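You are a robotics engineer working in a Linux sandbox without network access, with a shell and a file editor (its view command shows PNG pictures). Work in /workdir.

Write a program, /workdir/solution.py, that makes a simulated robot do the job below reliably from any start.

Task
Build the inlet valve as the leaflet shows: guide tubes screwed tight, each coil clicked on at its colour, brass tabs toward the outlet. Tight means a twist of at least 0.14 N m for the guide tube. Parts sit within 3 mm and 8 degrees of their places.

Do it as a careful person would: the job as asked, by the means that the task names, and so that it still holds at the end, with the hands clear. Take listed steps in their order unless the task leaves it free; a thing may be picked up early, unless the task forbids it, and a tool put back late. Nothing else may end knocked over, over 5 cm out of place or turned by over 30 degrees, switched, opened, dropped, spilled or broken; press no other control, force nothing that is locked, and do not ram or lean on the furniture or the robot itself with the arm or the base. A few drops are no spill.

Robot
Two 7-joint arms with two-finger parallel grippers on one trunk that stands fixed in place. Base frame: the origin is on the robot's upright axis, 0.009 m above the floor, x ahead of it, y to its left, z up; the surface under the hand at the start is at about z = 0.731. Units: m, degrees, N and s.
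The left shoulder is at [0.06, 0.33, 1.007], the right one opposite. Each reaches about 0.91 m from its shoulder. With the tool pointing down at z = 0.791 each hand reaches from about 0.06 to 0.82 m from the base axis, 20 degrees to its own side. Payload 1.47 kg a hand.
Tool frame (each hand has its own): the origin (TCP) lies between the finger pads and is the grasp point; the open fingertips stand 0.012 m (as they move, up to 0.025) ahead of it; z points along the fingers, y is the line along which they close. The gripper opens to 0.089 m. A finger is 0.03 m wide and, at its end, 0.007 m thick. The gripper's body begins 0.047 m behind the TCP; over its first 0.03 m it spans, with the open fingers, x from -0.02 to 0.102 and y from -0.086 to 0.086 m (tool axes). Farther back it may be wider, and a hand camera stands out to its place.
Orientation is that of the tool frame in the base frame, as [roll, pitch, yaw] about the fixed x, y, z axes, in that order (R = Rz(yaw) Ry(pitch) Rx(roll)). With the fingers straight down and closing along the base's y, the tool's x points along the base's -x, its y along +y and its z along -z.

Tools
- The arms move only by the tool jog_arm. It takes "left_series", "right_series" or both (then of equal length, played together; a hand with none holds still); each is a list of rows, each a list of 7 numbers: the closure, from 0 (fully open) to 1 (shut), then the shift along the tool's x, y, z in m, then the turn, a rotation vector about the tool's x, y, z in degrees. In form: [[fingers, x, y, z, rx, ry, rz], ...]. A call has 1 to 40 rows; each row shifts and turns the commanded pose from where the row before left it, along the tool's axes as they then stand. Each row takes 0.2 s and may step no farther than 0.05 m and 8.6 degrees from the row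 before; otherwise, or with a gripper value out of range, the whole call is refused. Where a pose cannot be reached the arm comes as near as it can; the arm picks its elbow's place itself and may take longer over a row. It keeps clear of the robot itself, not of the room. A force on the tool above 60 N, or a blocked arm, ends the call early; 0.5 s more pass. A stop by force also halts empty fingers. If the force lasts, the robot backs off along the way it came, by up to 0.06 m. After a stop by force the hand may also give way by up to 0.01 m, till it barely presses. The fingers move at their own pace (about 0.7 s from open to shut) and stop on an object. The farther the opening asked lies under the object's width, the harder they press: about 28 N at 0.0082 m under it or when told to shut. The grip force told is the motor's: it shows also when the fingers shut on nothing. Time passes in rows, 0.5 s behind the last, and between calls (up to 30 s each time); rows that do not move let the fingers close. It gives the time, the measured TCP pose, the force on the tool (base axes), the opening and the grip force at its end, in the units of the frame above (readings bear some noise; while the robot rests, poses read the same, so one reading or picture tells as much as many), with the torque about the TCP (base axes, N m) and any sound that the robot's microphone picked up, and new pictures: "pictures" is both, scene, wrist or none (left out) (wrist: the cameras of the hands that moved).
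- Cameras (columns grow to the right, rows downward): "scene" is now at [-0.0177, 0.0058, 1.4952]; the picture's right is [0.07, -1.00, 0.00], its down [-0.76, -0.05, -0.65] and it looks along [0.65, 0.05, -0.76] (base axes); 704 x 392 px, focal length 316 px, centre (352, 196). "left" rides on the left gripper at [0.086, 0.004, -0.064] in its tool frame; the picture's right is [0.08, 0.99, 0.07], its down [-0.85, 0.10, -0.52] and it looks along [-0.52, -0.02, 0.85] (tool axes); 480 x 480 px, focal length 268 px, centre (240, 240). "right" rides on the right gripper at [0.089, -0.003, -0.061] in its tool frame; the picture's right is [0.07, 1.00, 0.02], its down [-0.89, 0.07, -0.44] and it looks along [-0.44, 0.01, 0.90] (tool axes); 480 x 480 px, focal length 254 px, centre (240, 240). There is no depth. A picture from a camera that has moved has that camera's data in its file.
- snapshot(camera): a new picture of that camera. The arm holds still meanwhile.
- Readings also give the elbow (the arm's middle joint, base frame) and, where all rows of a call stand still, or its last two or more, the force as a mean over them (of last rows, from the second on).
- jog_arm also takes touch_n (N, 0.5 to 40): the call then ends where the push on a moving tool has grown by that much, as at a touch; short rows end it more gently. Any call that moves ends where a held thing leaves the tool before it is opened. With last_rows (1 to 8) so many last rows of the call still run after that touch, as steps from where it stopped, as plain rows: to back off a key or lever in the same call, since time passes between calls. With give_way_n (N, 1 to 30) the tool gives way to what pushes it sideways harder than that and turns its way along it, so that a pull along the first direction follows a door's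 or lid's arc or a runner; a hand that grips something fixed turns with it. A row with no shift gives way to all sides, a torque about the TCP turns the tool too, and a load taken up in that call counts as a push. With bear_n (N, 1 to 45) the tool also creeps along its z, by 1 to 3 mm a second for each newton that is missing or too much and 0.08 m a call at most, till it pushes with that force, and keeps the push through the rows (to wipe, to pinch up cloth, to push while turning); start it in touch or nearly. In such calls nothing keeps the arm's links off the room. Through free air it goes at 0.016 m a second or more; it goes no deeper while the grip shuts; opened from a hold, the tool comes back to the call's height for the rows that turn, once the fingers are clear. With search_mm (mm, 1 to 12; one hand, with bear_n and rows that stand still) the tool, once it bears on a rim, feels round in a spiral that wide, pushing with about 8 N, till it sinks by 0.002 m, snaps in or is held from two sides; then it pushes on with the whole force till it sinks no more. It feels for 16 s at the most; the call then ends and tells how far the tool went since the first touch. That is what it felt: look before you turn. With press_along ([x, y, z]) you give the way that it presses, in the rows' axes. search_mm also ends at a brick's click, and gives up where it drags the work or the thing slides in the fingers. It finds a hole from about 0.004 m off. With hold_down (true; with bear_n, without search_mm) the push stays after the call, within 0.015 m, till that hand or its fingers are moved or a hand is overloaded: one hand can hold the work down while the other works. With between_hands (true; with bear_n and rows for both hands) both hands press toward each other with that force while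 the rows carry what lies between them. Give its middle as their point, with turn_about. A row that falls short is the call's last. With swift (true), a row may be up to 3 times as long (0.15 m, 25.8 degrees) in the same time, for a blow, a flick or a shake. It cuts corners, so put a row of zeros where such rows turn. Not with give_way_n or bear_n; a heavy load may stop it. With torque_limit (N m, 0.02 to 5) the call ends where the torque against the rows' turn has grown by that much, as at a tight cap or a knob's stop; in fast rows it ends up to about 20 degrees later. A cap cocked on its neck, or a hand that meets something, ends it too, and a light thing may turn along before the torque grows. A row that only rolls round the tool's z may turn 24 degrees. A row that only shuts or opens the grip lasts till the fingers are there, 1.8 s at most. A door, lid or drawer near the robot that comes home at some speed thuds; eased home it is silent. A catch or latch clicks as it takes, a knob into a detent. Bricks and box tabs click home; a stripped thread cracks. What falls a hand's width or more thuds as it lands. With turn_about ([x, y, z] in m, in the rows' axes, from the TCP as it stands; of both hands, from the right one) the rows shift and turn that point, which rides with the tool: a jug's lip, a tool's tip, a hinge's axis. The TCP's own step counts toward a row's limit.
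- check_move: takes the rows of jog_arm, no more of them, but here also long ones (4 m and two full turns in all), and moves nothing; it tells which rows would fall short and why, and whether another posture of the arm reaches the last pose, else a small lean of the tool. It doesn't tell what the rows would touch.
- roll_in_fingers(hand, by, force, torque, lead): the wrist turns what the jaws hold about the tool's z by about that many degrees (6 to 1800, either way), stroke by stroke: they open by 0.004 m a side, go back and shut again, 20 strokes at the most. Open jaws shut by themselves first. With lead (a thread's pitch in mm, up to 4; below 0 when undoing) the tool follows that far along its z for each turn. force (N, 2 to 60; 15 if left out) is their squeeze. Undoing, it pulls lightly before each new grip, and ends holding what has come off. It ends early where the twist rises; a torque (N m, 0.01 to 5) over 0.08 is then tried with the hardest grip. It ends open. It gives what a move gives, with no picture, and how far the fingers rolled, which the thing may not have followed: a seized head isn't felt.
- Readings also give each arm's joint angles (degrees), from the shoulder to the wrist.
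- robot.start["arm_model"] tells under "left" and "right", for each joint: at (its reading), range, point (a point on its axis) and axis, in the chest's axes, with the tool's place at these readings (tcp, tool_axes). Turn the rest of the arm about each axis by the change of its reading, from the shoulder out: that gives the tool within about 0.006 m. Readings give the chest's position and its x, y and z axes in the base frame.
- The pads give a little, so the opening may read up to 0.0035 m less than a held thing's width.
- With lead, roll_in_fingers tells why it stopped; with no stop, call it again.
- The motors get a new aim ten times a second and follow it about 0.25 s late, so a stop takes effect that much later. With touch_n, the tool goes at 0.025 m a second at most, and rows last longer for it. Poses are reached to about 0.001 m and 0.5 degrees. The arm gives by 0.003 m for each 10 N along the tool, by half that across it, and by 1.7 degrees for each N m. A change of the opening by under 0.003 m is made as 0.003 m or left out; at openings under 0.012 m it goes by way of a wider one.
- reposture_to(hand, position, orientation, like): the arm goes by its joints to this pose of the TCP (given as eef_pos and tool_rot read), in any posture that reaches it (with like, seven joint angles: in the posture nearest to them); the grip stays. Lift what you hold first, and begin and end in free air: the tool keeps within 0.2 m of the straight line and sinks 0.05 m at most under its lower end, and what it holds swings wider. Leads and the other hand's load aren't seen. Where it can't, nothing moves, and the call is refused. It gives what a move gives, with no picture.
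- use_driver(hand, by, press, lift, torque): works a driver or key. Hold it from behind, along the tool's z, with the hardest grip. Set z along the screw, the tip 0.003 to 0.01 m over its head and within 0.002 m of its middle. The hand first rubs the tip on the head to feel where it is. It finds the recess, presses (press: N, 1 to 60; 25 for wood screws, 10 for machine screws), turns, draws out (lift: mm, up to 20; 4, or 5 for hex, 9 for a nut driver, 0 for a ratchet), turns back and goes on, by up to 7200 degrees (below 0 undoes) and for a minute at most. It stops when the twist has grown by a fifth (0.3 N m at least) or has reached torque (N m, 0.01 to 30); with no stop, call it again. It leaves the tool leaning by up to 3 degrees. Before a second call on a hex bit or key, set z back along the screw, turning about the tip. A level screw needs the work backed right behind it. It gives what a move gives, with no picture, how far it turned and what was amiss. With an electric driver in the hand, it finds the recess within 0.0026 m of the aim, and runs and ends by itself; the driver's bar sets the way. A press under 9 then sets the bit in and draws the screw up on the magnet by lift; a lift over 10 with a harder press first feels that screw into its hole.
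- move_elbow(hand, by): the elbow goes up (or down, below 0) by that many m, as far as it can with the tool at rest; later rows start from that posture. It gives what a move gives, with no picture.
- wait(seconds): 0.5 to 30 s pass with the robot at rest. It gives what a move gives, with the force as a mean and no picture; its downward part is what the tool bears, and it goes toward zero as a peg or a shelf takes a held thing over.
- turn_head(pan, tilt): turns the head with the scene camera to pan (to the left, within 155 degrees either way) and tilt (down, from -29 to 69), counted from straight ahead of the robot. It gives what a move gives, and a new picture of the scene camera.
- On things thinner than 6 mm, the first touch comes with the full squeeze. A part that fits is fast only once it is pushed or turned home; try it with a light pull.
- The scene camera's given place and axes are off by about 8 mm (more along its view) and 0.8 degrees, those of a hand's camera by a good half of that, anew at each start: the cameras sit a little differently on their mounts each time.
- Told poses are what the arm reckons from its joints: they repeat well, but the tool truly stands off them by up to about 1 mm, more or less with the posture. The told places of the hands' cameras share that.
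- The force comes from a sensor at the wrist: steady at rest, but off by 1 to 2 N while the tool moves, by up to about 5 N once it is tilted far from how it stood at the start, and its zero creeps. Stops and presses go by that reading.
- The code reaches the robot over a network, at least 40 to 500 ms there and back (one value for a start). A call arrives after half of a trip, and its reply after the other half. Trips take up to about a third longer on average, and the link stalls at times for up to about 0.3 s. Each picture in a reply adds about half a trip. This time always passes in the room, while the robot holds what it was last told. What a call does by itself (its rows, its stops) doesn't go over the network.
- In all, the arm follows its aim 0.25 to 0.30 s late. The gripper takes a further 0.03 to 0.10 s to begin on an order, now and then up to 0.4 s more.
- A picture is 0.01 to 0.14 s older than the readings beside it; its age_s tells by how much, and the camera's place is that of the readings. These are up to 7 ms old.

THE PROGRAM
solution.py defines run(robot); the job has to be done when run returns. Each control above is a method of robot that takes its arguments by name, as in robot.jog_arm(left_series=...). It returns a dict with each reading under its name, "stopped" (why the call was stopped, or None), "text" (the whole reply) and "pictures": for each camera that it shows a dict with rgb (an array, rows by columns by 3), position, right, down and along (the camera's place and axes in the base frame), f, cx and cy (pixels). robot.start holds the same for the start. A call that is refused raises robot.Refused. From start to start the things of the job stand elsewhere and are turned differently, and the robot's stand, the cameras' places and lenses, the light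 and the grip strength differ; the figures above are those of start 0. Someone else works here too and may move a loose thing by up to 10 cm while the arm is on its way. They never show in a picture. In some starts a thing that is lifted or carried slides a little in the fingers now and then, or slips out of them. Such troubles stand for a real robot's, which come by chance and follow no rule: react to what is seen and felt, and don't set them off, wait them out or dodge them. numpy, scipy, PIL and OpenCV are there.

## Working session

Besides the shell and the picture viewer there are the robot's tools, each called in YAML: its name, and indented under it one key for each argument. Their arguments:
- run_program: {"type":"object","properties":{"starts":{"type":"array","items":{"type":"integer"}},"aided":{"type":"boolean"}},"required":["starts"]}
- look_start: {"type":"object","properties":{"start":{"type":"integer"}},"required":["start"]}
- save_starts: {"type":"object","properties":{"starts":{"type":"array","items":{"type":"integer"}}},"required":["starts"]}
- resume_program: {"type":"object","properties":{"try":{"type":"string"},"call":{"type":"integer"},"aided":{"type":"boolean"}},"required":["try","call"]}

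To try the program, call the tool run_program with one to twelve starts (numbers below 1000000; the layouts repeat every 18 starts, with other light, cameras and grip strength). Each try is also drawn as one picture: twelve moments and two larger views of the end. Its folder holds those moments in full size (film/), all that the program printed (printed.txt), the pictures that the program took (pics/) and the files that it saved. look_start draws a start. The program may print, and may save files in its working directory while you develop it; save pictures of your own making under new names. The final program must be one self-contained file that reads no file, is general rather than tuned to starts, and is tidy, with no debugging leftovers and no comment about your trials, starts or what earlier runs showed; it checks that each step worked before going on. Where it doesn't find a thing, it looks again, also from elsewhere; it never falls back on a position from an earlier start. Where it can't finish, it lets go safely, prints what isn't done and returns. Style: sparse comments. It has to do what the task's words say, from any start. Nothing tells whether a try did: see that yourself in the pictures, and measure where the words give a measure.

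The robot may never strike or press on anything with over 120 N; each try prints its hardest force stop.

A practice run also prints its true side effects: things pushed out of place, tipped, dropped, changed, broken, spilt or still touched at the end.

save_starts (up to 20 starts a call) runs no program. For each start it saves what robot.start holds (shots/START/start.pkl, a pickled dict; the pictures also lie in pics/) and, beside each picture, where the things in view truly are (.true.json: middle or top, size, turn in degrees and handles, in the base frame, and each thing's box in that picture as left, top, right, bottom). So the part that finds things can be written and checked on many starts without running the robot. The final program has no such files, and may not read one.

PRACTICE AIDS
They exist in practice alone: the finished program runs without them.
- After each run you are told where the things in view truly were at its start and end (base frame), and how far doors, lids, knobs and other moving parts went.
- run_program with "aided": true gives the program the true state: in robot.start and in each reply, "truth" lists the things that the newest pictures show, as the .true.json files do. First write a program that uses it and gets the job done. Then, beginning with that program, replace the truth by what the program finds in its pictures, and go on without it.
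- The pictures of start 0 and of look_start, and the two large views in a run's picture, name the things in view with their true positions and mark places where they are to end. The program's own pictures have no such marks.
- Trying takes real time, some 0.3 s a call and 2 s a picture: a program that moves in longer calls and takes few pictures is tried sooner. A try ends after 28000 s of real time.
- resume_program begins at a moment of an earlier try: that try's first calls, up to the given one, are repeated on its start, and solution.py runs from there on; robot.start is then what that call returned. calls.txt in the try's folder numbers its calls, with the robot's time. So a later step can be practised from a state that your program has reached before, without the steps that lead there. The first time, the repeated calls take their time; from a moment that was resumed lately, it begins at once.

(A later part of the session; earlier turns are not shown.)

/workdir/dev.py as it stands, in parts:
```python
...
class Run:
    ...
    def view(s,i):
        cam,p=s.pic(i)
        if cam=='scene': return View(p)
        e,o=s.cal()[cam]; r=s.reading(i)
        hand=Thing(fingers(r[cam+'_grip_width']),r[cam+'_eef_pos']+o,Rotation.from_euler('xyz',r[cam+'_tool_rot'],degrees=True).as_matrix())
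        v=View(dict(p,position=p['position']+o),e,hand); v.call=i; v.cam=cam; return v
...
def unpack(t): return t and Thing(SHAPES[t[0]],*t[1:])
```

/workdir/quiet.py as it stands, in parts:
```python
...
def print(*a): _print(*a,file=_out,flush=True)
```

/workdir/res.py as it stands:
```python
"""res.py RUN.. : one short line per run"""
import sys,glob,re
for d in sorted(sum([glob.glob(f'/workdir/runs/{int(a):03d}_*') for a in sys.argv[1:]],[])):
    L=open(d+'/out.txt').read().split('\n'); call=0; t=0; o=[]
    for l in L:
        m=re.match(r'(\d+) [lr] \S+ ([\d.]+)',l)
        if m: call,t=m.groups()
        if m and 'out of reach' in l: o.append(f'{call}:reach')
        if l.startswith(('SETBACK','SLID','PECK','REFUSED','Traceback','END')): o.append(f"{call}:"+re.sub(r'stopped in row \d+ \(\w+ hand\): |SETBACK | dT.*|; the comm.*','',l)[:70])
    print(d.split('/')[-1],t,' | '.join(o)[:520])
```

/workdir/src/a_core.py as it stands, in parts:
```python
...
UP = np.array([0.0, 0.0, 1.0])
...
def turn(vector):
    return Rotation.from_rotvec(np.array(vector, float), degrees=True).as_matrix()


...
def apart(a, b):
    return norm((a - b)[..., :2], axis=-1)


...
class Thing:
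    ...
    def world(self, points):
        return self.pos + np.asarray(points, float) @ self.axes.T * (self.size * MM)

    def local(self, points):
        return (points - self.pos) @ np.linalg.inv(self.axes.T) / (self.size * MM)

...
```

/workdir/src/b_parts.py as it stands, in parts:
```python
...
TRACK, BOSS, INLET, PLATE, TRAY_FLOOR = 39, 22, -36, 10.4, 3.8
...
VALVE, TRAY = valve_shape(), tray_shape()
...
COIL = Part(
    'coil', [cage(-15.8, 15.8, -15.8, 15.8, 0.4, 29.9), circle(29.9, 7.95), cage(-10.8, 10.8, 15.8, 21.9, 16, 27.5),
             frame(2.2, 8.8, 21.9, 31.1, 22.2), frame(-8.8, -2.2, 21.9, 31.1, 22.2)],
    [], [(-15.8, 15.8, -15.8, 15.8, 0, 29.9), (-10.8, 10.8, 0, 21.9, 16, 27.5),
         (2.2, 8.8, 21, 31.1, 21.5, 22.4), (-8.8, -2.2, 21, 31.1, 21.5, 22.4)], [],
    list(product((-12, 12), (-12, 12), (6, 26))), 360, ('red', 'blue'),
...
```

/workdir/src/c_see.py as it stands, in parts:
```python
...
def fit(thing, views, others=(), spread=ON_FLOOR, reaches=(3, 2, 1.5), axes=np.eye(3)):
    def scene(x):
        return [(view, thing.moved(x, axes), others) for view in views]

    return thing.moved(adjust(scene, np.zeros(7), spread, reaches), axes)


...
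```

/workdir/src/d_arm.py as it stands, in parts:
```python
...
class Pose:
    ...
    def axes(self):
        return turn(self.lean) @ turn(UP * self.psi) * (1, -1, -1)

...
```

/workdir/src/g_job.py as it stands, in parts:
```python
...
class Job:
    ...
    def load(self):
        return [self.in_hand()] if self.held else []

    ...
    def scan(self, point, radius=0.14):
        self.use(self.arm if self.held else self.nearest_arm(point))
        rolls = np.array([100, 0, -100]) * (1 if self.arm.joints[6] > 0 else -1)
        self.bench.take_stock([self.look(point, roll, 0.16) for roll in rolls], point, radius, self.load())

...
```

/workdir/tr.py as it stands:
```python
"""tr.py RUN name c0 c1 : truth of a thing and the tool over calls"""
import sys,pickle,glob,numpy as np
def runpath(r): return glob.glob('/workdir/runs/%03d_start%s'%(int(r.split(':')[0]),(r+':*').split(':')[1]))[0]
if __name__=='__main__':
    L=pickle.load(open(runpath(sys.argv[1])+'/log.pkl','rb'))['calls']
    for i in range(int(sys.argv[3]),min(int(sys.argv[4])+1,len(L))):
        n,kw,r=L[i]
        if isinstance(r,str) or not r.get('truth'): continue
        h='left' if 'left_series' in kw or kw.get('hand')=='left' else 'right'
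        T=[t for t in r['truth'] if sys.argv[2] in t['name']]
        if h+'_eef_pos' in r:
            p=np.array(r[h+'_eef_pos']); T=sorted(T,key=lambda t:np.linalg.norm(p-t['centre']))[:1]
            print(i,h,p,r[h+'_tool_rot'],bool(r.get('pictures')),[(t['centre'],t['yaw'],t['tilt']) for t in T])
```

run_program:
  starts: [114,115,116,117,121,123,124,125,126,127,128,129]
  aided: true

```text
start 114: the program ran to its end; ended at 799 s after 267 calls; force stops 0; side effects: none; picture: runs/019_start114/film.png
truly, at the start (base frame, m): inlet valve body middle [0.628, 0.124, 0.757], turned -81.0 degrees; diaphragm middle [0.574, 0.463, 0.747], turned 2.0 degrees; plunger middle [0.549, 0.396, 0.751], turned 68.0 degrees; filter screen middle [0.552, 0.351, 0.749], turned 80.0 degrees; diaphragm middle [0.62, -0.096, 0.747], turned -174.0 degrees; plunger middle [0.555, -0.156, 0.751], turned -174.0 degrees; filter screen middle [0.528, -0.23, 0.749], turned 96.0 degrees; guide tube middle [0.672, 0.451, 0.765], turned 98.0 degrees; red coil middle [0.63, 0.34, 0.752], turned -172.0 degrees; guide tube middle [0.671, -0.183, 0.765], turned 163.0 degrees; blue coil middle [0.624, -0.258, 0.752], turned -1.0 degrees; beige parts tray middle [0.618, -0.186, 0.74], turned -122.0 degrees; white parts tray middle [0.619, 0.399, 0.74], turned -100.0 degrees
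truly, at the end (base frame, m): inlet valve body middle [0.629, 0.125, 0.757], turned -82.0 degrees; filter screen middle [0.599, 0.081, 0.77], turned -82.0 degrees; filter screen middle [0.588, 0.158, 0.77], turned 98.0 degrees; guide tube middle [0.657, 0.089, 0.802], turned 100.0 degrees; red coil middle [0.653, 0.167, 0.812], turned -82.0 degrees; guide tube middle [0.646, 0.166, 0.802], turned -116.0 degrees; blue coil middle [0.664, 0.09, 0.812], turned -82.0 degrees; white parts tray middle [0.619, 0.399, 0.74], turned -100.0 degrees; beige parts tray middle [0.618, -0.186, 0.74], turned -122.0 degrees

start 115: the program ran to its end; ended at 849 s after 272 calls; force stops 0; side effects: none; picture: runs/019_start115/film.png
truly, at the start (base frame, m): inlet valve body middle [0.638, -0.129, 0.755], turned -65.0 degrees; diaphragm middle [0.563, 0.218, 0.745], turned -17.0 degrees; plunger middle [0.566, 0.164, 0.75], turned 164.0 degrees; filter screen middle [0.592, 0.117, 0.748], turned 132.0 degrees; diaphragm middle [0.534, -0.302, 0.745], turned 31.0 degrees; plunger middle [0.527, -0.372, 0.75], turned 134.0 degrees; filter screen middle [0.523, -0.398, 0.748], turned -130.0 degrees; guide tube middle [0.647, 0.198, 0.764], turned 155.0 degrees; red coil middle [0.641, -0.395, 0.751], turned 140.0 degrees; guide tube middle [0.642, -0.322, 0.764], turned 62.0 degrees; blue coil middle [0.672, 0.103, 0.751], turned -64.0 degrees; beige parts tray middle [0.588, -0.352, 0.739], turned -97.0 degrees; white parts tray middle [0.627, 0.165, 0.739], turned -87.0 degrees
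truly, at the end (base frame, m): inlet valve body middle [0.637, -0.129, 0.755], turned -65.0 degrees; filter screen middle [0.588, -0.108, 0.769], turned 115.0 degrees; filter screen middle [0.622, -0.18, 0.769], turned 116.0 degrees; guide tube middle [0.674, -0.155, 0.801], turned -176.0 degrees; red coil middle [0.647, -0.081, 0.81], turned -64.0 degrees; guide tube middle [0.641, -0.084, 0.801], turned 166.0 degrees; blue coil middle [0.681, -0.152, 0.81], turned -64.0 degrees; beige parts tray middle [0.588, -0.352, 0.739], turned -97.0 degrees; white parts tray middle [0.627, 0.165, 0.739], turned -87.0 degrees

start 116: the program ran to its end; ended at 794 s after 246 calls; force stops 0; side effects: none; picture: runs/019_start116/film.png
truly, at the start (base frame, m): inlet valve body middle [0.614, 0.133, 0.763], turned -108.0 degrees; diaphragm middle [0.478, 0.423, 0.753], turned -61.0 degrees; plunger middle [0.528, 0.344, 0.757], turned 169.0 degrees; filter screen middle [0.526, 0.316, 0.755], turned 133.0 degrees; diaphragm middle [0.602, -0.14, 0.753], turned -12.0 degrees; plunger middle [0.563, -0.193, 0.757], turned 101.0 degrees; filter screen middle [0.523, -0.229, 0.755], turned 63.0 degrees; guide tube middle [0.585, 0.448, 0.772], turned -111.0 degrees; red coil middle [0.63, 0.375, 0.758], turned 131.0 degrees; guide tube middle [0.674, -0.207, 0.772], turned 124.0 degrees; blue coil middle [0.63, -0.262, 0.758], turned 111.0 degrees; white parts tray middle [0.567, 0.39, 0.746], turned -63.0 degrees; beige parts tray middle [0.611, -0.212, 0.746], turned -128.0 degrees
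truly, at the end (base frame, m): inlet valve body middle [0.614, 0.133, 0.763], turned -108.0 degrees; filter screen middle [0.591, 0.184, 0.778], turned -109.0 degrees; filter screen middle [0.565, 0.106, 0.778], turned 71.0 degrees; guide tube middle [0.649, 0.164, 0.811], turned -158.0 degrees; red coil middle [0.656, 0.162, 0.821], turned -108.0 degrees; guide tube middle [0.623, 0.086, 0.811], turned 131.0 degrees; blue coil middle [0.63, 0.084, 0.821], turned -109.0 degrees; white parts tray middle [0.567, 0.39, 0.746], turned -63.0 degrees; beige parts tray middle [0.611, -0.212, 0.746], turned -128.0 degrees

start 117: the program ran to its end; ended at 870 s after 289 calls; force stops 0; side effects: none; picture: runs/019_start117/film.png
truly, at the start (base frame, m): inlet valve body middle [0.653, 0.105, 0.765], turned -82.0 degrees; diaphragm middle [0.607, 0.415, 0.756], turned 158.0 degrees; plunger middle [0.61, 0.381, 0.76], turned 169.0 degrees; filter screen middle [0.609, 0.323, 0.758], turned 143.0 degrees; diaphragm middle [0.591, -0.178, 0.756], turned -34.0 degrees; plunger middle [0.588, -0.245, 0.76], turned 28.0 degrees; filter screen middle [0.585, -0.296, 0.758], turned 133.0 degrees; guide tube middle [0.701, 0.413, 0.774], turned 100.0 degrees; red coil middle [0.697, 0.315, 0.761], turned 170.0 degrees; guide tube middle [0.695, -0.222, 0.774], turned -162.0 degrees; blue coil middle [0.636, -0.294, 0.761], turned 77.0 degrees; beige parts tray middle [0.635, -0.24, 0.749], turned -106.0 degrees; white parts tray middle [0.649, 0.366, 0.749], turned -94.0 degrees
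truly, at the end (base frame, m): inlet valve body middle [0.653, 0.106, 0.765], turned -82.0 degrees; filter screen middle [0.624, 0.063, 0.779], turned 98.0 degrees; filter screen middle [0.613, 0.139, 0.779], turned 98.0 degrees; guide tube middle [0.68, 0.071, 0.81], turned -69.0 degrees; red coil middle [0.676, 0.148, 0.819], turned -82.0 degrees; guide tube middle [0.669, 0.147, 0.81], turned 73.0 degrees; blue coil middle [0.687, 0.072, 0.819], turned -82.0 degrees; white parts tray middle [0.649, 0.366, 0.749], turned -94.0 degrees; beige parts tray middle [0.635, -0.24, 0.749], turned -106.0 degrees

start 121: the program ran to its end; ended at 1145 s after 413 calls; force stops 0; side effects: none; picture: runs/019_start121/film.png
truly, at the start (base frame, m): inlet valve body middle [0.69, -0.008, 0.755], turned -102.0 degrees; diaphragm middle [0.613, 0.307, 0.745], turned -16.0 degrees; plunger middle [0.603, 0.26, 0.75], turned 46.0 degrees; filter screen middle [0.57, 0.17, 0.748], turned -15.0 degrees; diaphragm middle [0.646, -0.284, 0.745], turned -169.0 degrees; plunger middle [0.675, -0.279, 0.75], turned -49.0 degrees; filter screen middle [0.712, -0.36, 0.748], turned -50.0 degrees; guide tube middle [0.705, 0.277, 0.763], turned -174.0 degrees; red coil middle [0.672, 0.203, 0.75], turned -165.0 degrees; guide tube middle [0.715, -0.235, 0.763], turned -156.0 degrees; blue coil middle [0.782, -0.276, 0.75], turned 37.0 degrees; beige parts tray middle [0.714, -0.28, 0.739], turned -55.0 degrees; white parts tray middle [0.648, 0.229, 0.739], turned -100.0 degrees
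truly, at the end (base frame, m): inlet valve body middle [0.692, -0.009, 0.755], turned -104.0 degrees; filter screen middle [0.667, 0.034, 0.767], turned -103.0 degrees; filter screen middle [0.65, -0.037, 0.767], turned 76.0 degrees; guide tube middle [0.721, 0.021, 0.797], turned -25.0 degrees; red coil middle [0.727, 0.02, 0.806], turned -103.0 degrees; guide tube middle [0.703, -0.05, 0.797], turned 22.0 degrees; blue coil middle [0.782, -0.276, 0.75], turned 37.0 degrees; white parts tray middle [0.648, 0.229, 0.739], turned -100.0 degrees; beige parts tray middle [0.714, -0.28, 0.739], turned -55.0 degrees
Giving up: stopped in row 1 (left hand): the held thing left the tool; the commanded pose is now the measured one.
Not done: the coil on the HOT side.
Not done: the coil on the COLD side.

start 123: the program ran to its end; ended at 941 s after 312 calls; force stops 0; side effects: none; picture: runs/019_start123/film.png
truly, at the start (base frame, m): inlet valve body middle [0.661, 0.141, 0.77], turned -49.0 degrees; diaphragm middle [0.598, 0.456, 0.759], turned -13.0 degrees; plunger middle [0.601, 0.42, 0.764], turned 42.0 degrees; filter screen middle [0.632, 0.349, 0.762], turned 169.0 degrees; diaphragm middle [0.589, -0.133, 0.759], turned 31.0 degrees; plunger middle [0.654, -0.18, 0.764], turned 58.0 degrees; filter screen middle [0.683, -0.225, 0.762], turned -78.0 degrees; guide tube middle [0.683, 0.511, 0.779], turned -178.0 degrees; red coil middle [0.736, -0.183, 0.765], turned 164.0 degrees; guide tube middle [0.695, -0.073, 0.779], turned 173.0 degrees; blue coil middle [0.724, 0.4, 0.765], turned 102.0 degrees; white parts tray middle [0.658, 0.444, 0.753], turned -58.0 degrees
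truly, at the end (base frame, m): inlet valve body middle [0.661, 0.141, 0.77], turned -49.0 degrees; filter screen middle [0.66, 0.085, 0.784], turned 130.0 degrees; filter screen middle [0.606, 0.147, 0.784], turned -49.0 degrees; guide tube middle [0.705, 0.125, 0.818], turned -148.0 degrees; red coil middle [0.658, 0.192, 0.828], turned -49.0 degrees; guide tube middle [0.652, 0.187, 0.818], turned -81.0 degrees; blue coil middle [0.711, 0.13, 0.828], turned -49.0 degrees; white parts tray middle [0.658, 0.444, 0.753], turned -58.0 degrees; beige parts tray middle [0.678, -0.169, 0.753], turned -60.0 degrees

start 124: the program ran to its end; ended at 818 s after 273 calls; force stops 0; side effects: none; picture: runs/019_start124/film.png
truly, at the start (base frame, m): inlet valve body middle [0.67, 0.185, 0.771], turned -52.0 degrees; diaphragm middle [0.591, 0.438, 0.761], turned 75.0 degrees; plunger middle [0.595, 0.394, 0.765], turned 56.0 degrees; filter screen middle [0.611, 0.354, 0.763], turned -116.0 degrees; diaphragm middle [0.666, 0.014, 0.761], turned -155.0 degrees; plunger middle [0.691, -0.052, 0.765], turned 71.0 degrees; filter screen middle [0.666, -0.131, 0.763], turned 69.0 degrees; guide tube middle [0.644, 0.48, 0.779], turned -3.0 degrees; red coil middle [0.76, -0.096, 0.766], turned 99.0 degrees; guide tube middle [0.756, -0.036, 0.779], turned -48.0 degrees; blue coil middle [0.69, 0.421, 0.766], turned 143.0 degrees; beige parts tray middle [0.722, -0.068, 0.754], turned -89.0 degrees
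truly, at the end (base frame, m): inlet valve body middle [0.67, 0.185, 0.771], turned -52.0 degrees; filter screen middle [0.665, 0.131, 0.784], turned 127.0 degrees; filter screen middle [0.617, 0.193, 0.784], turned -53.0 degrees; guide tube middle [0.663, 0.23, 0.817], turned 13.0 degrees; red coil middle [0.669, 0.234, 0.826], turned -53.0 degrees; guide tube middle [0.711, 0.168, 0.817], turned 11.0 degrees; blue coil middle [0.717, 0.172, 0.826], turned -52.0 degrees; white parts tray middle [0.648, 0.43, 0.754], turned -58.0 degrees; beige parts tray middle [0.722, -0.068, 0.754], turned -89.0 degrees

start 125: the program ran to its end; ended at 1285 s after 374 calls; force stops 0; side effects: none; picture: runs/019_start125/film.png
truly, at the start (base frame, m): inlet valve body middle [0.57, 0.037, 0.761], turned -38.0 degrees; diaphragm middle [0.554, 0.363, 0.751], turned -43.0 degrees; plunger middle [0.575, 0.273, 0.756], turned -96.0 degrees; filter screen middle [0.575, 0.243, 0.754], turned 163.0 degrees; diaphragm middle [0.593, -0.215, 0.751], turned 66.0 degrees; plunger middle [0.548, -0.263, 0.756], turned -147.0 degrees; filter screen middle [0.533, -0.309, 0.754], turned -136.0 degrees; guide tube middle [0.635, 0.333, 0.77], turned 108.0 degrees; red coil middle [0.64, 0.24, 0.757], turned 173.0 degrees; guide tube middle [0.644, -0.229, 0.77], turned -78.0 degrees; blue coil middle [0.614, -0.338, 0.757], turned -5.0 degrees; beige parts tray middle [0.606, -0.264, 0.744], turned -116.0 degrees; white parts tray middle [0.607, 0.292, 0.744], turned -84.0 degrees
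truly, at the end (base frame, m): inlet valve body middle [0.571, 0.039, 0.761], turned -39.0 degrees; filter screen middle [0.58, -0.016, 0.776], turned 142.0 degrees; filter screen middle [0.516, 0.035, 0.776], turned 142.0 degrees; guide tube middle [0.554, 0.082, 0.809], turned -68.0 degrees; red coil middle [0.559, 0.089, 0.819], turned -39.0 degrees; guide tube middle [0.618, 0.031, 0.809], turned 150.0 degrees; blue coil middle [0.622, 0.037, 0.819], turned -38.0 degrees; white parts tray middle [0.607, 0.292, 0.744], turned -84.0 degrees; beige parts tray middle [0.606, -0.264, 0.744], turned -116.0 degrees
Giving up: stopped in row 10 (right hand): the held thing left the tool; the commanded pose is now the measured one.
Not done: the coil on the HOT side.

start 126: the program ran to its end; ended at 805 s after 240 calls; force stops 0; side effects: none; picture: runs/019_start126/film.png
truly, at the start (base frame, m): inlet valve body middle [0.606, 0.064, 0.755], turned -100.0 degrees; diaphragm middle [0.627, 0.433, 0.745], turned -179.0 degrees; plunger middle [0.582, 0.373, 0.749], turned 21.0 degrees; filter screen middle [0.615, 0.307, 0.747], turned 84.0 degrees; diaphragm middle [0.592, -0.145, 0.745], turned -34.0 degrees; plunger middle [0.563, -0.2, 0.749], turned 34.0 degrees; filter screen middle [0.577, -0.257, 0.747], turned 93.0 degrees; guide tube middle [0.69, 0.415, 0.764], turned -147.0 degrees; red coil middle [0.69, -0.238, 0.75], turned -148.0 degrees; guide tube middle [0.642, -0.132, 0.764], turned 168.0 degrees; blue coil middle [0.707, 0.323, 0.75], turned 119.0 degrees; beige parts tray middle [0.637, -0.182, 0.738], turned -79.0 degrees; white parts tray middle [0.648, 0.382, 0.738], turned -90.0 degrees
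truly, at the end (base frame, m): inlet valve body middle [0.606, 0.064, 0.755], turned -100.0 degrees; filter screen middle [0.562, 0.031, 0.769], turned -99.0 degrees; filter screen middle [0.576, 0.111, 0.769], turned 81.0 degrees; guide tube middle [0.635, 0.1, 0.802], turned 179.0 degrees; red coil middle [0.642, 0.099, 0.812], turned -100.0 degrees; guide tube middle [0.621, 0.02, 0.802], turned -173.0 degrees; blue coil middle [0.629, 0.019, 0.812], turned -100.0 degrees; white parts tray middle [0.648, 0.382, 0.738], turned -90.0 degrees; beige parts tray middle [0.637, -0.182, 0.738], turned -79.0 degrees

start 127: the program ran to its end; ended at 1073 s after 366 calls; force stops 0; side effects: none; picture: runs/019_start127/film.png
truly, at the start (base frame, m): inlet valve body middle [0.642, -0.012, 0.761], turned -35.0 degrees; diaphragm middle [0.535, 0.324, 0.751], turned -53.0 degrees; plunger middle [0.561, 0.227, 0.755], turned -106.0 degrees; filter screen middle [0.562, 0.178, 0.753], turned 147.0 degrees; diaphragm middle [0.597, -0.253, 0.751], turned -115.0 degrees; plunger middle [0.627, -0.306, 0.755], turned 171.0 degrees; filter screen middle [0.607, -0.377, 0.753], turned 1.0 degrees; guide tube middle [0.648, 0.286, 0.77], turned -101.0 degrees; red coil middle [0.703, -0.355, 0.756], turned 102.0 degrees; guide tube middle [0.682, -0.265, 0.77], turned -130.0 degrees; blue coil middle [0.627, 0.194, 0.756], turned 121.0 degrees; white parts tray middle [0.59, 0.246, 0.744], turned -86.0 degrees; beige parts tray middle [0.658, -0.306, 0.744], turned -84.0 degrees
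truly, at the end (base frame, m): inlet valve body middle [0.642, -0.012, 0.761], turned -36.0 degrees; filter screen middle [0.589, -0.019, 0.775], turned 145.0 degrees; filter screen middle [0.654, -0.065, 0.775], turned -35.0 degrees; guide tube middle [0.623, 0.03, 0.808], turned 11.0 degrees; red coil middle [0.627, 0.036, 0.817], turned -35.0 degrees; guide tube middle [0.688, -0.017, 0.808], turned 42.0 degrees; blue coil middle [0.628, 0.194, 0.756], turned 121.0 degrees; beige parts tray middle [0.658, -0.306, 0.744], turned -84.0 degrees; white parts tray middle [0.59, 0.246, 0.744], turned -86.0 degrees
Giving up: stopped in row 10 (right hand): the held thing left the tool; the commanded pose is now the measured one.
Not done: the coil on the HOT side.
Not done: the coil on the COLD side.

start 128: the program ran to its end; ended at 940 s after 280 calls; force stops 0; side effects: none; picture: runs/019_start128/film.png
truly, at the start (base frame, m): inlet valve body middle [0.611, -0.004, 0.762], turned -75.0 degrees; diaphragm middle [0.527, 0.355, 0.753], turned 122.0 degrees; plunger middle [0.525, 0.284, 0.757], turned 107.0 degrees; filter screen middle [0.51, 0.247, 0.755], turned -26.0 degrees; diaphragm middle [0.539, -0.204, 0.753], turned 64.0 degrees; plunger middle [0.531, -0.264, 0.757], turned -15.0 degrees; filter screen middle [0.541, -0.304, 0.755], turned -47.0 degrees; guide tube middle [0.623, 0.331, 0.77], turned 33.0 degrees; red coil middle [0.626, -0.283, 0.758], turned -146.0 degrees; guide tube middle [0.597, -0.211, 0.77], turned -78.0 degrees; blue coil middle [0.61, 0.241, 0.758], turned -12.0 degrees; white parts tray middle [0.582, 0.297, 0.747], turned -94.0 degrees; beige parts tray middle [0.576, -0.249, 0.747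], turned -96.0 degrees
truly, at the end (base frame, m): inlet valve body middle [0.61, -0.003, 0.762], turned -74.0 degrees; filter screen middle [0.587, -0.047, 0.775], turned -69.0 degrees; filter screen middle [0.568, 0.022, 0.775], turned 103.0 degrees; guide tube middle [0.639, -0.033, 0.804], turned -68.0 degrees; red coil middle [0.626, 0.039, 0.813], turned -75.0 degrees; guide tube middle [0.62, 0.037, 0.804], turned -141.0 degrees; blue coil middle [0.646, -0.031, 0.813], turned -75.0 degrees; white parts tray middle [0.582, 0.297, 0.747], turned -94.0 degrees; beige parts tray middle [0.576, -0.249, 0.747], turned -96.0 degrees

start 129: the program ran to its end; ended at 910 s after 300 calls; force stops 0; side effects: none; picture: runs/019_start129/film.png
truly, at the start (base frame, m): inlet valve body middle [0.682, -0.1, 0.764], turned -96.0 degrees; diaphragm middle [0.668, 0.244, 0.754], turned 121.0 degrees; plunger middle [0.638, 0.202, 0.759], turned -70.0 degrees; filter screen middle [0.658, 0.127, 0.757], turned 153.0 degrees; diaphragm middle [0.623, -0.329, 0.754], turned -64.0 degrees; plunger middle [0.646, -0.419, 0.759], turned 28.0 degrees; filter screen middle [0.666, -0.46, 0.757], turned 172.0 degrees; guide tube middle [0.73, 0.253, 0.773], turned 79.0 degrees; red coil middle [0.737, -0.398, 0.76], turned -51.0 degrees; guide tube middle [0.667, -0.287, 0.773], turned 56.0 degrees; blue coil middle [0.746, 0.171, 0.76], turned -157.0 degrees
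truly, at the end (base frame, m): inlet valve body middle [0.682, -0.101, 0.764], turned -97.0 degrees; guide tube middle [0.708, -0.065, 0.81], turned 69.0 degrees; red coil middle [0.715, -0.066, 0.819], turned -96.0 degrees; guide tube middle [0.699, -0.142, 0.81], turned 140.0 degrees; blue coil middle [0.706, -0.143, 0.819], turned -97.0 degrees; beige parts tray middle [0.679, -0.368, 0.748], turned -49.0 degrees; white parts tray middle [0.704, 0.202, 0.748], turned -97.0 degrees
```

```bash
cd /workdir && python res.py 19 | cut -c1-420; for s in 121 125 127; do echo == $s; grep " click\|SETBACK" runs/019_start$s/out.txt | sed 's/ j \[[^]]*\]//;s/stopped in row [0-9]* ([a-z]* hand)://' | cut -c1-125 | grep -B14 -m1 "SETBACK click"; done
```

```text
019_start114 798.7 69:PECK black diaphragm [0.1 -0.6 18.4] | 267:END []
019_start115 848.5 30:pick the green filter screen is not where it was | 272:END []
019_start116 793.6 228:PECK blue coil [0.3 0.3 29.0] | 246:END []
019_start117 870.3 289:END []
019_start121 1144.8 170:PECK grey guide tube [0.1 -0.3 18.0] | 176:PECK grey guide tube [0.6 -0.9 17.9] | 184:PECK grey guide tube [1.5 -0.7 18.1] | 266:SLID red coil 3.5 | 290:click.go the held thing left the tool | 314:click.go the held thing left the tool | 338:click.go the held thing left the tool | 364:click the coil does not click on | 387:click.go the held thing left the tool | 411:click.go the held thing left
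019_start123 940.9 67:PECK green filter screen [-0.6 -0.0 19.5] | 68:SLID green filter screen 1.5 | 73:PECK green filter screen [0.5 0.3 17.4] | 78:PECK green filter screen [0.2 -0.3 6.8] | 111:PECK black diaphragm [0.2 0.1 17.5] | 312:END []
019_start124 818.2 119:SLID grey guide tube 4.0 | 273:END []
019_start125 1284.3 31:pick the fingers met something beside the green filter screen | 204:SLID blue coil 5.0 | 233:SLID red coil 2.5 | 253:click.go the held thing left the tool | 278:click.go the held thing left the tool | 301:click.go the held thing left the tool | 325:click.go the held thing left the tool | 348:click.go the held thing left the tool | 372:click.go the held thing left the tool | 374:END [('coil', -1
019_start126 805.1 223:pick the blue coil is not where it was | 240:END []
019_start127 1073.1 125:PECK grey guide tube [0.7 0.5 18.0] | 176:PECK grey guide tube [-0.8 0.6 18.4] | 253:click.go the held thing left the tool | 275:click.go the held thing left the tool | 297:click.go the held thing left the tool | 319:click.go the held thing left the tool | 341:click.go the held thing left the tool | 364:click.go the held thing left the tool | 366:END [('coil', -1), ('coil', 1)]
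019_start128 939.9 114:PECK grey guide tube [-0.0 -0.8 17.3] | 165:PECK grey guide tube [-0.7 -0.3 18.1] | 170:PECK grey guide tube [-0.8 -0.3 17.5] | 176:PECK grey guide tube [1.0 -0.2 17.9] | 181:PECK grey guide tube [-1.2 -1.2 17.9] | 256:SLID blue coil 3.5 | 280:END []
019_start129 910.2 300:END []
== 121
277 l click 843.8 [726.0 18.5 848.8] F [-3.6 2.6 10.6] Tz -0.01 w 19.1 0.9
278 l click 845.5 [726.0 18.2 849.0] F [-5.5 3.5 14.0] Tz -0.01 w 19.5 0.9
279 l click 847.2 [726.0 18.1 848.9] F [-7.3 4.4 17.3] Tz 0.0 w 19.5 1.2
280 l click 848.8 [726.0 18.2 848.9] F [-8.7 4.3 20.5] Tz 0.0 w 19.5 1.3
281 l click 850.5 [726.1 18.0 848.8] F [-10.7 5.1 24.0] Tz 0.01 w 19.9 1.9
282 l click 852.2 [726.1 17.9 848.7] F [-12.4 6.0 27.4] Tz 0.01 w 19.9 2.6
283 l click 854.4 [727.6 17.3 848.4] F [-11.3 6.0 31.1] Tz 0.01 w 19.9 11.0
284 l click 856.0 [727.8 16.5 848.4] F [-11.6 5.5 32.5] Tz 0.03 w 17.2 2.9
285 l click 857.7 [727.8 16.5 848.3] F [-13.1 5.4 35.7] Tz 0.04 w 17.5 3.3
286 l click 859.4 [727.9 16.6 848.2] F [-15.0 6.5 39.1] Tz 0.04 w 17.5 3.2
287 l click 861.0 [728.0 16.4 848.1] F [-17.7 8.4 42.7] Tz 0.04 w 17.9 3.9
288 l click 862.7 [728.2 16.6 848.0] F [-18.0 8.1 44.8] Tz 0.04 w 17.9 4.8
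289 l click 864.9 [728.7 16.8 847.9] F [-1.1 1.5 4.9] Tz 0.01 w 16.4 0.4 heard: snap stops so far: 1  the arm was blocked (ha
290 l click.go 865.6 [728.8 17.6 847.8] F [1.0 0.4 1.0] Tz 0.0 w 19.1 0.1 stops so far: 1  the held thing left the tool; the 
SETBACK click.go  the held thing left the tool; the commanded pose is now the measured one
== 125
    SUP click.hover.track_valve valve body 0.62 [570.1 37.3 736.0] dT [0.1 0.3 -0.4] -0.0
241 r click.go 907.1 [551.2 81.5 872.1] F [0.1 0.1 -0.5] Tz 0.01 w 21.6 0.0
242 r click 908.9 [551.8 81.4 863.1] F [0.1 -0.1 -0.1] Tz 0.0 w 21.6 0.1
243 r click 911.0 [552.0 81.8 861.2] F [-0.4 -0.4 2.3] Tz 0.01 w 21.6 0.4
244 r click 913.0 [551.9 81.7 861.1] F [-0.1 -0.2 4.8] Tz 0.0 w 21.6 0.6
245 r click 915.0 [552.1 81.8 861.0] F [-1.3 -1.5 9.1] Tz 0.0 w 21.6 0.5
246 r click 917.0 [552.2 81.8 861.0] F [-2.9 -3.1 13.4] Tz 0.0 w 21.6 0.1
247 r click 919.1 [552.2 82.0 860.9] F [-4.5 -4.7 17.9] Tz 0.0 w 22.1 1.1
248 r click 921.1 [552.4 82.0 860.8] F [-5.9 -6.1 22.2] Tz 0.0 w 22.1 1.5
249 r click 923.2 [552.4 82.2 860.6] F [-7.6 -7.8 26.5] Tz 0.0 w 22.4 2.2
250 r click 925.8 [552.1 82.9 860.5] F [-8.4 -7.7 30.0] Tz 0.0 w 20.3 2.7
251 r click 927.9 [552.2 83.2 860.3] F [-10.6 -10.6 34.9] Tz -0.01 w 20.8 3.0
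252 r click 929.9 [552.2 82.6 859.7] F [-13.9 -13.1 38.6] Tz -0.02 w 20.8 3.5 heard: snap
253 r click.go 932.3 [550.8 81.2 866.0] F [0.1 0.0 0.0] Tz 0.01 w 22.1 0.1  the held thing left the tool; the commanded 
SETBACK click.go  the held thing left the tool; the commanded pose is now the measured one
== 127
240 r click.go 773.4 [621.3 28.5 870.1] F [0.3 -0.9 0.4] Tz 0.01 w 20.8 0.2
241 r click 775.0 [621.7 28.7 860.5] F [0.1 -0.7 0.6] Tz 0.0 w 20.8 0.0
242 r click 776.7 [622.0 28.8 859.0] F [0.0 -0.7 3.0] Tz 0.01 w 20.8 0.5
243 r click 778.5 [622.1 29.0 858.9] F [-1.3 -1.4 6.9] Tz 0.01 w 20.8 0.3
244 r click 780.3 [621.9 28.9 858.9] F [-1.5 -1.2 10.1] Tz 0.01 w 20.8 0.6
245 r click 782.1 [622.0 29.0 858.8] F [-3.2 -2.7 14.3] Tz 0.01 w 21.2 0.8
246 r click 783.9 [622.1 29.0 858.7] F [-4.6 -3.6 17.9] Tz 0.01 w 21.6 1.6
247 r click 785.7 [622.3 29.0 858.6] F [-6.2 -4.8 22.1] Tz 0.0 w 21.6 2.6
248 r click 788.0 [622.6 29.8 858.5] F [-7.8 -5.9 25.7] Tz 0.0 w 18.4 2.9
249 r click 789.8 [622.6 29.7 858.5] F [-8.8 -6.2 29.6] Tz 0.0 w 18.4 3.1
250 r click 791.6 [622.7 29.9 858.4] F [-10.5 -8.4 32.7] Tz 0.0 w 18.8 3.6
251 r click 793.4 [622.9 29.9 858.3] F [-12.2 -9.3 36.2] Tz 0.0 w 18.8 4.6
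252 r click 795.2 [622.3 29.3 857.6] F [-14.4 -11.5 41.0] Tz 0.02 w 18.8 4.1 heard: snap
253 r click.go 797.5 [621.0 28.4 862.0] F [0.2 -0.5 0.5] Tz 0.0 w 21.2 0.0  the held thing left the tool; the commanded 
SETBACK click.go  the held thing left the tool; the commanded pose is now the measured one
```

```bash
cd /workdir && for d in runs/019*; do echo -n "${d: -3} "; grep -h " click " $d/out.txt | grep -B1 snap | grep -v "^--" | sed 's/.* F \[/[/;s/ Tz.*//' | tr '\n' ' '; echo; done | cut -c1-120; for d in runs/019*; do echo -n "${d: -3} "; grep -h "^INS.*tube\|^PECK.*tube" $d/out.txt | sed 's/ grey guide tube//;s/ dT.*//' | tr '\n' ' '; echo; done | cut -c1-200; cat > e5.py <<'E'
import pickle,sys
C=pickle.load(open(sys.argv[1]+'/log.pkl','rb'))['calls']; last=None
for i,(n,kw,r) in enumerate(C):
    if isinstance(r,str) or not r.get('truth') or not int(sys.argv[3])<=i<=int(sys.argv[4]): continue
    T=sorted((t['yaw'],t['tilt'],*([t['centre']] if len(sys.argv)>5 else [])) for t in r['truth'] if sys.argv[2] in t['name'])
    if T and T!=last: print(i,T,end='; '); last=T
print()
E
python e5.py runs/019_start128 filter 30 400 | cut -c1-900;  python e5.py runs/019_start125 filter 26 36 c | cut -c1-700; grep "^PLAN" runs/019_start125/out.txt | head -3; grep "^3[01] " runs/019_start125/out.txt | cut -c1-150
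```

```text
114 [-6.5 1.9 18.5] [-9.3 2.8 22.5] [-1.7 1.3 8.7] [-4.8 1.9 11.9] 
115 [-7.9 -3.8 21.6] [-11.9 -5.8 25.7] [-2.6 -1.2 10.8] [-5.0 -1.4 14.0] 
116 [-2.7 0.3 5.9] [-4.7 0.7 9.4] [-3.4 0.9 7.5] [-5.0 1.0 10.5] 
117 [-1.4 0.2 5.6] [-1.8 0.5 8.6] [-0.8 -0.3 2.8] [-2.2 0.2 5.5] 
121 [-18.0 8.1 44.8] [-1.1 1.5 4.9] 
123 [-4.6 1.7 12.1] [-6.0 0.9 14.6] [-1.4 0.7 8.6] [-2.6 0.9 11.6] 
124 [-9.0 1.1 29.8] [-1.8 -0.1 2.3] [-16.8 2.2 39.0] [0.9 -1.1 -0.1] 
125 [-12.3 -9.3 38.8] [-2.9 -1.7 4.0] [-10.6 -10.6 34.9] [-13.9 -13.1 38.6] 
126 [-0.5 0.0 1.8] [-2.9 1.2 4.9] 
127 [-12.2 -9.3 36.2] [-14.4 -11.5 41.0] 
128 [-8.4 -4.7 30.0] [-11.3 -6.0 33.8] [-10.5 -4.3 28.9] [-12.5 -5.1 32.6] 
129 [-2.1 -1.4 10.5] [-5.8 -2.3 13.4] [-5.8 -1.8 14.1] [-8.4 -2.3 16.8] 
114 INS [0.4 -0.1 -0.6] INS [0.5 -0.6 -0.5] 
115 INS [-0.3 0.6 -0.5] INS [0.4 0.5 0.1] 
116 INS [-0.1 -0.6 -0.3] INS [0.1 -0.0 -0.2] 
117 INS [-0.0 -0.3 0.5] INS [-0.3 -0.2 1.0] 
121 INS [-1.3 -0.1 0.5] PECK [0.1 -0.3 18.0] PECK [0.6 -0.9 17.9] PECK [1.5 -0.7 18.1] INS [0.1 0.1 0.6] 
123 INS [0.6 -0.5 -1.0] INS [0.3 -0.4 -0.6] 
124 INS [-0.7 -0.3 -0.1] INS [0.1 -0.3 0.0] 
125 INS [-0.4 -0.0 0.3] INS [-0.2 0.1 0.6] 
126 INS [-0.3 0.6 0.4] INS [-0.2 0.1 -0.2] 
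127 PECK [0.7 0.5 18.0] INS [-0.1 0.4 -1.1] PECK [-0.8 0.6 18.4] INS [0.1 -0.1 -0.6] 
128 PECK [-0.0 -0.8 17.3] INS [0.9 0.2 0.2] PECK [-0.7 -0.3 18.1] PECK [-0.8 -0.3 17.5] PECK [1.0 -0.2 17.9] PECK [-1.2 -1.2 17.9] INS [-1.1 1.7 1.0] 
129 INS [-0.5 -0.3 -0.8] INS [0.2 -0.4 0.2] 
30 [(-47.0, 0), (-26.0, 0)]; 32 [(-47.0, 0), (-25.0, 1)]; 34 [(-75.0, 1), (-47.0, 0)]; 37 [(-75.0, 0), (-47.0, 0)]; 43 [(-75.0, 0), (-47.0, 1)]; 45 [(-75.0, 0), (105.0, 0)]; 47 [(-75.0, 0), (105.0, 1)]; 51 [(-75.0, 0), (105.0, 0)]; 53 [(-75.0, 0)]; 58 [(-75.0, 0), (105.0, 0)]; 145 [(-76.0, 0), (104.0, 0)]; 185 [(-69.0, 0), (103.0, 0)]; 
26 [(-136.0, 0, [0.533, -0.309, 0.754]), (163.0, 0, [0.575, 0.243, 0.754])]; 31 [(-136.0, 0, [0.533, -0.309, 0.754]), (163.0, 0, [0.576, 0.243, 0.754])]; 
PLAN green filter screen left side -1 tilt 0 hold 12.5 cost 0.0 0.0 roll -9 -5 0.1s
PLAN green filter screen left side -1 tilt 0 hold 12.5 cost 0.0 0.0 roll -5 -5 0.1s
PLAN green filter screen left side 1 tilt 0 hold 12.5 cost 0.0 0.0 roll -8 -4 0.2s
30 l pick.go 178.6 [574.7 243.0 816.9] j [-1 22 12 115 -6 44 -4] F [-0.1 -0.1 -0.2] Tz 0.0 w 15.7 0.0
31 l pick.feel 182.2 [574.8 243.3 776.1] j [-1 27 11 116 -8 38 -3] F [0.4 0.5 -0.1] Tz 0.0 w 15.7 0.0 stopped in row 13 (left hand): FORCE as 
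```

```bash
cd /workdir && grep "FIND" runs/019_start125/out.txt | grep -v "valve body\|leaflet" | head -24 | sed 's/ *FIND //;s/take_stock //;s/tilt 0 s [0-9.]*//' | cut -c1-130; grep "^18[1-7] " runs/019_start128/out.txt | cut -c1-140; python - <<'E'
import pickle
for s in (121,124,125):
    C=pickle.load(open(f'/workdir/runs/019_start{s}/log.pkl','rb'))['calls']
    for i,(n,kw,r) in enumerate(C):
        if not isinstance(r,str) and r.get('heard') and r['stopped']: print(s,i,r['stopped'][:140], round(r['t']-C[i-1][2]['t'],1))
E
```

```text
recover tray 0.76 [606.4 -263.7 736.1]  dT [0.4 0.3 -0.7] 0.1 5.1s
recover.scan.tray 0.74 [606.0 -263.9 736.1]  dT [-0.0 0.1 -0.7] 0.0 7.4s
recover.scan.red coil 0.00 1.5s
recover.scan.blue coil 0.67 [614.1 -345.0 740.1]  dT [0.9 0.8 -1.2] -0.6 2.1s
recover.scan.grey guide tube 0.62 [644.0 -228.4 740.1]  dT [-0.0 0.6 -0.6] 0.5s
recover.scan.grey guide tube 0.15 [539.5 -308.5 740.1]  dT [-104.5 -79.5 -0.6] 0.5s
recover.scan.green filter screen 0.59 [533.1 -308.9 740.1]  dT [0.1 0.1 -1.4] -0.2 0.9s
recover.scan.green filter screen 0.00 0.6s
recover.scan.black diaphragm 0.82 [593.1 -214.9 740.1]  dT [0.1 0.1 -0.9] 0.4s
recover.scan.black diaphragm 0.13 [642.7 -357.2 740.1]  dT [49.7 -142.2 -0.9] 0.4s
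recover.scan.plunger 0.49 [548.7 -263.1 740.1]  dT [0.7 -0.1 -1.2] 0.3s
recover.scan.plunger 0.18 [578.0 -252.4 740.1]  dT [30.0 10.6 -1.2] 0.4s
recover tray 0.79 [607.0 292.8 736.1]  dT [-0.0 0.8 -0.7] -0.1 5.2s
recover.scan.tray 0.79 [607.0 292.6 736.1]  dT [0.0 0.6 -0.7] -0.0 6.0s
recover.scan.red coil 0.65 [641.3 248.7 740.1]  dT [0.4 0.9 -1.2] 0.4 1.8s
recover.scan.grey guide tube 0.47 [635.2 332.8 740.1]  dT [0.2 -0.2 -0.6] 0.4s
recover.scan.green filter screen 0.51 [575.6 243.1 740.1]  dT [0.6 0.1 -1.4] -1.4 0.8s
recover.scan.black diaphragm 0.75 [554.4 362.8 740.1]  dT [0.4 -0.2 -0.9] 0.2s
recover.scan.plunger 0.44 [575.1 273.5 740.1]  dT [0.1 0.5 -1.2] 0.3s
181 r insert.feel 639.2 [620.8 34.4 836.9] j [24 48 14 69 -11 64 8] F [0.1 0.8 -0.6] Tz -0.03 w 21.1 26.4
182 r insert.go 641.7 [621.4 35.3 874.2] j [24 46 14 66 -11 69 8] F [0.3 0.5 0.0] Tz -0.02 w 21.1 26.7
183 r insert.go 644.4 [620.4 35.4 847.6] j [24 48 14 68 -11 65 8] F [0.5 0.8 -0.5] Tz -0.03 w 21.1 26.8
184 r insert.centre 645.9 [621.8 37.0 847.5] j [25 48 14 67 -11 66 8] F [0.6 0.9 -0.3] Tz -0.03 w 21.1 27.1
185 r insert.feel 651.1 [620.7 37.4 820.2] j [25 50 13 69 -12 63 9] F [-1.9 2.9 -0.4] Tz -0.03 w 20.7 26.1 stopped in row 22 (right hand): F
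186 r let_go 652.6 [621.9 36.4 821.2] j [25 50 13 68 -12 63 9] F [0.4 1.0 -0.1] Tz -0.03 w 32.0 0.0
187 r let_go.go 655.5 [621.6 36.7 881.4] j [25 47 14 64 -11 70 8] F [0.3 0.8 0.1] Tz -0.03 w 32.0 0.1
121 289 stopped in row 5 (left hand): the arm was blocked (hand on something outside); the commanded pose is now the measured one 2.2
124 226 stopped in row 5 (left hand): the held thing left the tool; the commanded pose is now the measured one 1.9
124 268 stopped in row 5 (left hand): the held thing left the tool; the commanded pose is now the measured one 2.8
125 223 stopped in row 4 (right hand): the held thing left the tool; the commanded pose is now the measured one 2.2
```

```bash
cd /workdir && sed -n '/^157 /,/^186 /p' runs/019_start128/out.txt | sed 's/ j \[[^]]*\]//;s/stopped in row \([0-9]*\).*/stop \1/;s/ Tz [^ ]*//' | grep -v "insert.go" | cut -c1-120 | head -36;  python tr.py 19:128 tube 162 165 | cut -c1-120; python tr.py 19:128 diaph 159 165 | cut -c50-120; python tr.py 19:128 plunger 159 165 | cut -c50-120
```

```text
157 r pick.go 564.9 [598.4 -211.4 821.0] F [0.5 0.8 0.3] w 32.0 0.1
158 r pick.feel 568.5 [598.8 -211.6 780.6] F [0.5 1.4 0.0] w 32.3 0.1
    FIT pick.confirm grey guide tube d [0.9 0.4 0.0] [0.0 0.0 0.0] 0.29 0.47 
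    SUP pick.confirm grey guide tube 0.47 [598.1 -210.0 744.3] dT [1.1 1.0 -0.1]
159 r pick 571.0 [598.9 -211.7 780.7] F [0.4 1.1 0.0] w 21.1 27.7
160 r pick 572.9 [598.3 -211.3 820.4] F [0.7 1.1 -0.2] w 21.1 27.1
PLAN grey guide tube right side -1 tilt 0 hold 14.5 cost 0.0 0.0 roll 3 -4 0.7s
    HAND grey guide tube 0.0 dT [0.4 0.8 -0.6]
    SUP insert.track_valve valve body 0.72 [611.3 -4.1 740.7] dT [0.3 0.9 0.3] 0.6
163 r insert.feel 585.1 [621.2 35.6 825.4] F [-0.3 0.8 1.1] w 21.1 26.7 stop 21
164 r insert.feel 587.1 [621.5 35.6 825.4] F [-0.1 0.7 1.0] w 21.1 26.6 stop 5
165 r insert.feel 590.5 [621.2 35.2 837.3] F [0.6 0.6 -0.3] w 21.1 27.0
PECK grey guide tube [-0.7 -0.3 18.1] dT [1.1 1.3 -0.5]
    HAND grey guide tube 0.0 dT [1.0 1.3 -0.9]
    SUP insert.track_valve valve body 0.72 [611.3 -4.0 740.7] dT [0.3 1.0 0.3] 0.6
168 r insert.feel 600.2 [621.3 35.6 827.9] F [0.0 0.7 0.7] w 21.1 26.9 stop 19
169 r insert.feel 602.6 [622.3 35.8 826.5] F [0.5 1.4 2.8] w 21.1 26.4 stop 8
170 r insert.feel 606.1 [621.2 35.4 836.7] F [0.6 0.7 -0.7] w 21.1 26.8
PECK grey guide tube [-0.8 -0.3 17.5] dT [1.0 0.5 -0.1]
    HAND grey guide tube 0.0 dT [0.8 0.4 -0.7]
    SUP insert.track_valve valve body 0.72 [611.2 -4.2 740.6] dT [0.2 0.8 0.2] 0.6
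173 r insert.centre 612.7 [622.9 35.5 847.5] F [0.4 0.7 -0.2] w 21.1 26.9
174 r insert.feel 617.7 [623.3 35.6 825.5] F [0.1 0.5 0.9] w 21.1 26.5 stop 21
175 r insert.feel 619.6 [623.4 35.9 825.6] F [0.3 0.5 0.5] w 21.1 27.0 stop 5
176 r insert.feel 623.1 [622.9 35.3 837.0] F [0.5 1.1 -0.4] w 21.1 26.8
PECK grey guide tube [1.0 -0.2 17.9] dT [0.7 1.4 0.2]
    HAND grey guide tube 0.0 dT [0.4 0.4 -0.4]
    SUP insert.track_valve valve body 0.70 [611.3 -4.1 740.4] dT [0.3 0.9 0.0] 0.6
179 r insert.feel 633.2 [620.7 34.5 827.9] F [0.6 1.0 1.9] w 21.1 27.2 stop 20
180 r insert.feel 635.7 [621.3 34.9 826.6] F [0.4 1.1 2.5] w 21.1 26.8 stop 9
181 r insert.feel 639.2 [620.8 34.4 836.9] F [0.1 0.8 -0.6] w 21.1 26.4
PECK grey guide tube [-1.2 -1.2 17.9] dT [0.6 1.5 0.1]
    HAND grey guide tube 0.0 dT [1.2 0.4 -0.6]
    SUP insert.track_valve valve body 0.73 [611.1 -4.2 740.6] dT [0.1 0.8 0.2] 0.6
184 r insert.centre 645.9 [621.8 37.0 847.5] F [0.6 0.9 -0.3] w 21.1 27.1
185 r insert.feel 651.1 [620.7 37.4 820.2] F [-1.9 2.9 -0.4] w 20.7 26.1 stop 22
162 right [0.6215 0.0352 0.8476] [-180.0, -0.1, 30.0] False [([0.621, 0.034, 0.837], -67.0, 0)]
163 right [0.6212 0.0356 0.8254] [-180.0, 0.0, 30.0] False [([0.62, 0.035, 0.815], -67.0, 0)]
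164 right [0.6215 0.0356 0.8254] [-179.9, -0.3, 30.1] False [([0.621, 0.035, 0.815], -67.0, 0)]
165 right [0.6212 0.0352 0.8373] [-179.9, -0.3, 30.1] False [([0.62, 0.034, 0.827], -67.0, 0)]
 15.5] False [([0.622, 0.036, 0.786], 85.0, 0)]
 15.5] False [([0.622, 0.036, 0.786], 85.0, 0)]
0.0] True [([0.622, 0.036, 0.786], 85.0, 0)]
0.0] False [([0.622, 0.036, 0.786], 85.0, 0)]
.0] False [([0.622, 0.036, 0.786], 85.0, 0)]
0.1] False [([0.623, 0.036, 0.786], 85.0, 0)]
0.1] False [([0.623, 0.036, 0.786], 85.0, 0)]
 15.5] False [([0.622, 0.036, 0.799], -8.0, 0)]
 15.5] False [([0.622, 0.036, 0.799], -8.0, 0)]
0.0] True [([0.622, 0.036, 0.799], -8.0, 0)]
0.0] False [([0.622, 0.036, 0.799], -8.0, 0)]
.0] False [([0.622, 0.036, 0.799], -7.0, 3)]
0.1] False [([0.622, 0.036, 0.799], -7.0, 3)]
0.1] False [([0.623, 0.036, 0.799], -8.0, 0)]
```

```bash
cd /workdir && cat > e6.py <<'E'
from dev import *
import collections
out=collections.defaultdict(list)
def tru(r,key,near):
    T=[t for t in r.get('truth') or [] if key in t['name']]
    return min(T,key=lambda t:norm(near-t['centre'])) if T else None
for d in sorted(glob.glob('runs/019*')):
    r=Run(d); conf=[]; fresh=False; scan=[]
    for n,(k,w,t,q,V) in enumerate(r.events):
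        if k=='find' and t and q>0.35: scan.append(unpack(t))
        if k=='sup' and w=='pick.confirm': conf.append((unpack(t),V[0][0])); fresh=True
        if k=='hand' and 'insert' in w and fresh:
            fresh=False; part=unpack(t); i=V[0][0]; valve=unpack(r.events[n+1][2]); sh=part.shape
            if sh is COIL: continue
            v=r.view(i); H=v.hand; R=r.calls[i][2]
            tp=tru(R,sh.name,part.middle); tv=tru(R,'body',part.pos)
            if not tp or not tv: continue
            side=np.sign(valve.local(part.pos)[0]); s0=(side*TRACK,*sh.seat)
            ev=valve.world(s0)-Thing(VALVE,np.array(tv['centre']),turn(UP*tv['yaw']),valve.size).world(s0)
            X=H.axes[:,0]*(1,1,0); e=(part.middle-tp['centre'])@X
            (a,ia),(b,ib)=conf[-2:]; va,vb=r.view(ia),r.view(ib); Xp=vb.hand.axes[:,0]*(1,1,0)
            sc=min((s for s in scan if s.shape is sh),key=lambda s:apart(s.pos,b.pos))
            alt=[b,a,sc if apart(sc.pos,b.pos)<0.004 else a,fit(b,[vb],(),(1,1,1,0,0,1,0)),fit(b,[va,vb],(),(1,1,1,0,0,1,0))]
            es=[e+(x.pos-b.pos)@Xp for x in alt]+[e+(fit(part,[v],(),(2,.3,2,0,0,0,0),axes=H.axes).pos-part.pos)@X]
            out[sh.name].append(np.r_[np.array(es)-ev@X,ev@X,(part.middle-tp['centre']-ev)@(H.axes[:,1]*(1,1,0)),(alt[4].pos-b.pos)[2]]*1000)
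print('close hover scan closeZ bothZ inhand | valve | y | dz')
for k,a in out.items(): a=np.array(a); print(k.ljust(14),len(a),'mean',a.mean(0),'sd',a.std(0))
E
python e6.py | cut -c1-200
```

```text
close hover scan closeZ bothZ inhand | valve | y | dz
filter screen  24 mean [ 0.13 -0.06  0.07 -0.01 -0.34 -0.7   0.02 -0.05 -0.48] sd [0.72 0.66 0.66 0.78 0.72 0.6  0.56 0.61 0.37]
diaphragm      24 mean [-0.06 -0.28 -0.13 -1.06 -0.66 -1.47  0.14 -0.08 -0.51] sd [0.57 0.55 0.63 0.61 0.73 1.68 0.46 0.43 0.54]
plunger        24 mean [ 0.12 -0.09  0.05  0.28 -0.18  0.04  0.04 -0.08 -0.21] sd [0.48 0.42 0.44 0.44 0.53 0.66 0.45 0.48 0.55]
guide tube     24 mean [ 0.23  0.05 -0.04  0.07 -0.03 -0.28  0.03 -0.05 -0.17] sd [0.53 0.47 0.5  0.47 0.5  0.38 0.47 0.48 0.28]
```

```bash
cd /workdir && cat > solution.py <<'E'
import numpy as np
from scipy.spatial.transform import Rotation
def run(robot):
    r=robot.start; h='right'
    A=Rotation.from_euler('xyz',r[h+'_tool_rot'],degrees=True).as_matrix(); g=1-0.0207/0.089
    F=np.zeros(3)
    for k in range(24):
        d=np.array([F[0]*0.0005,F[1]*0.0005,-0.003])@A/3
        r=robot.jog_arm(right_series=[[g,*d,0,0,0]]*3+[[g,0,0,0,0,0,0]]*2); F=np.array(r[h+'_contact_force'])
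        print(r[h+'_eef_pos'],F,r[h+'_grip_width'],r.get('heard'),(r['stopped'] or '')[28:70])
        if r.get('heard') or r['stopped'] or F[2]>50: break
E
```

```text
(no output)
```

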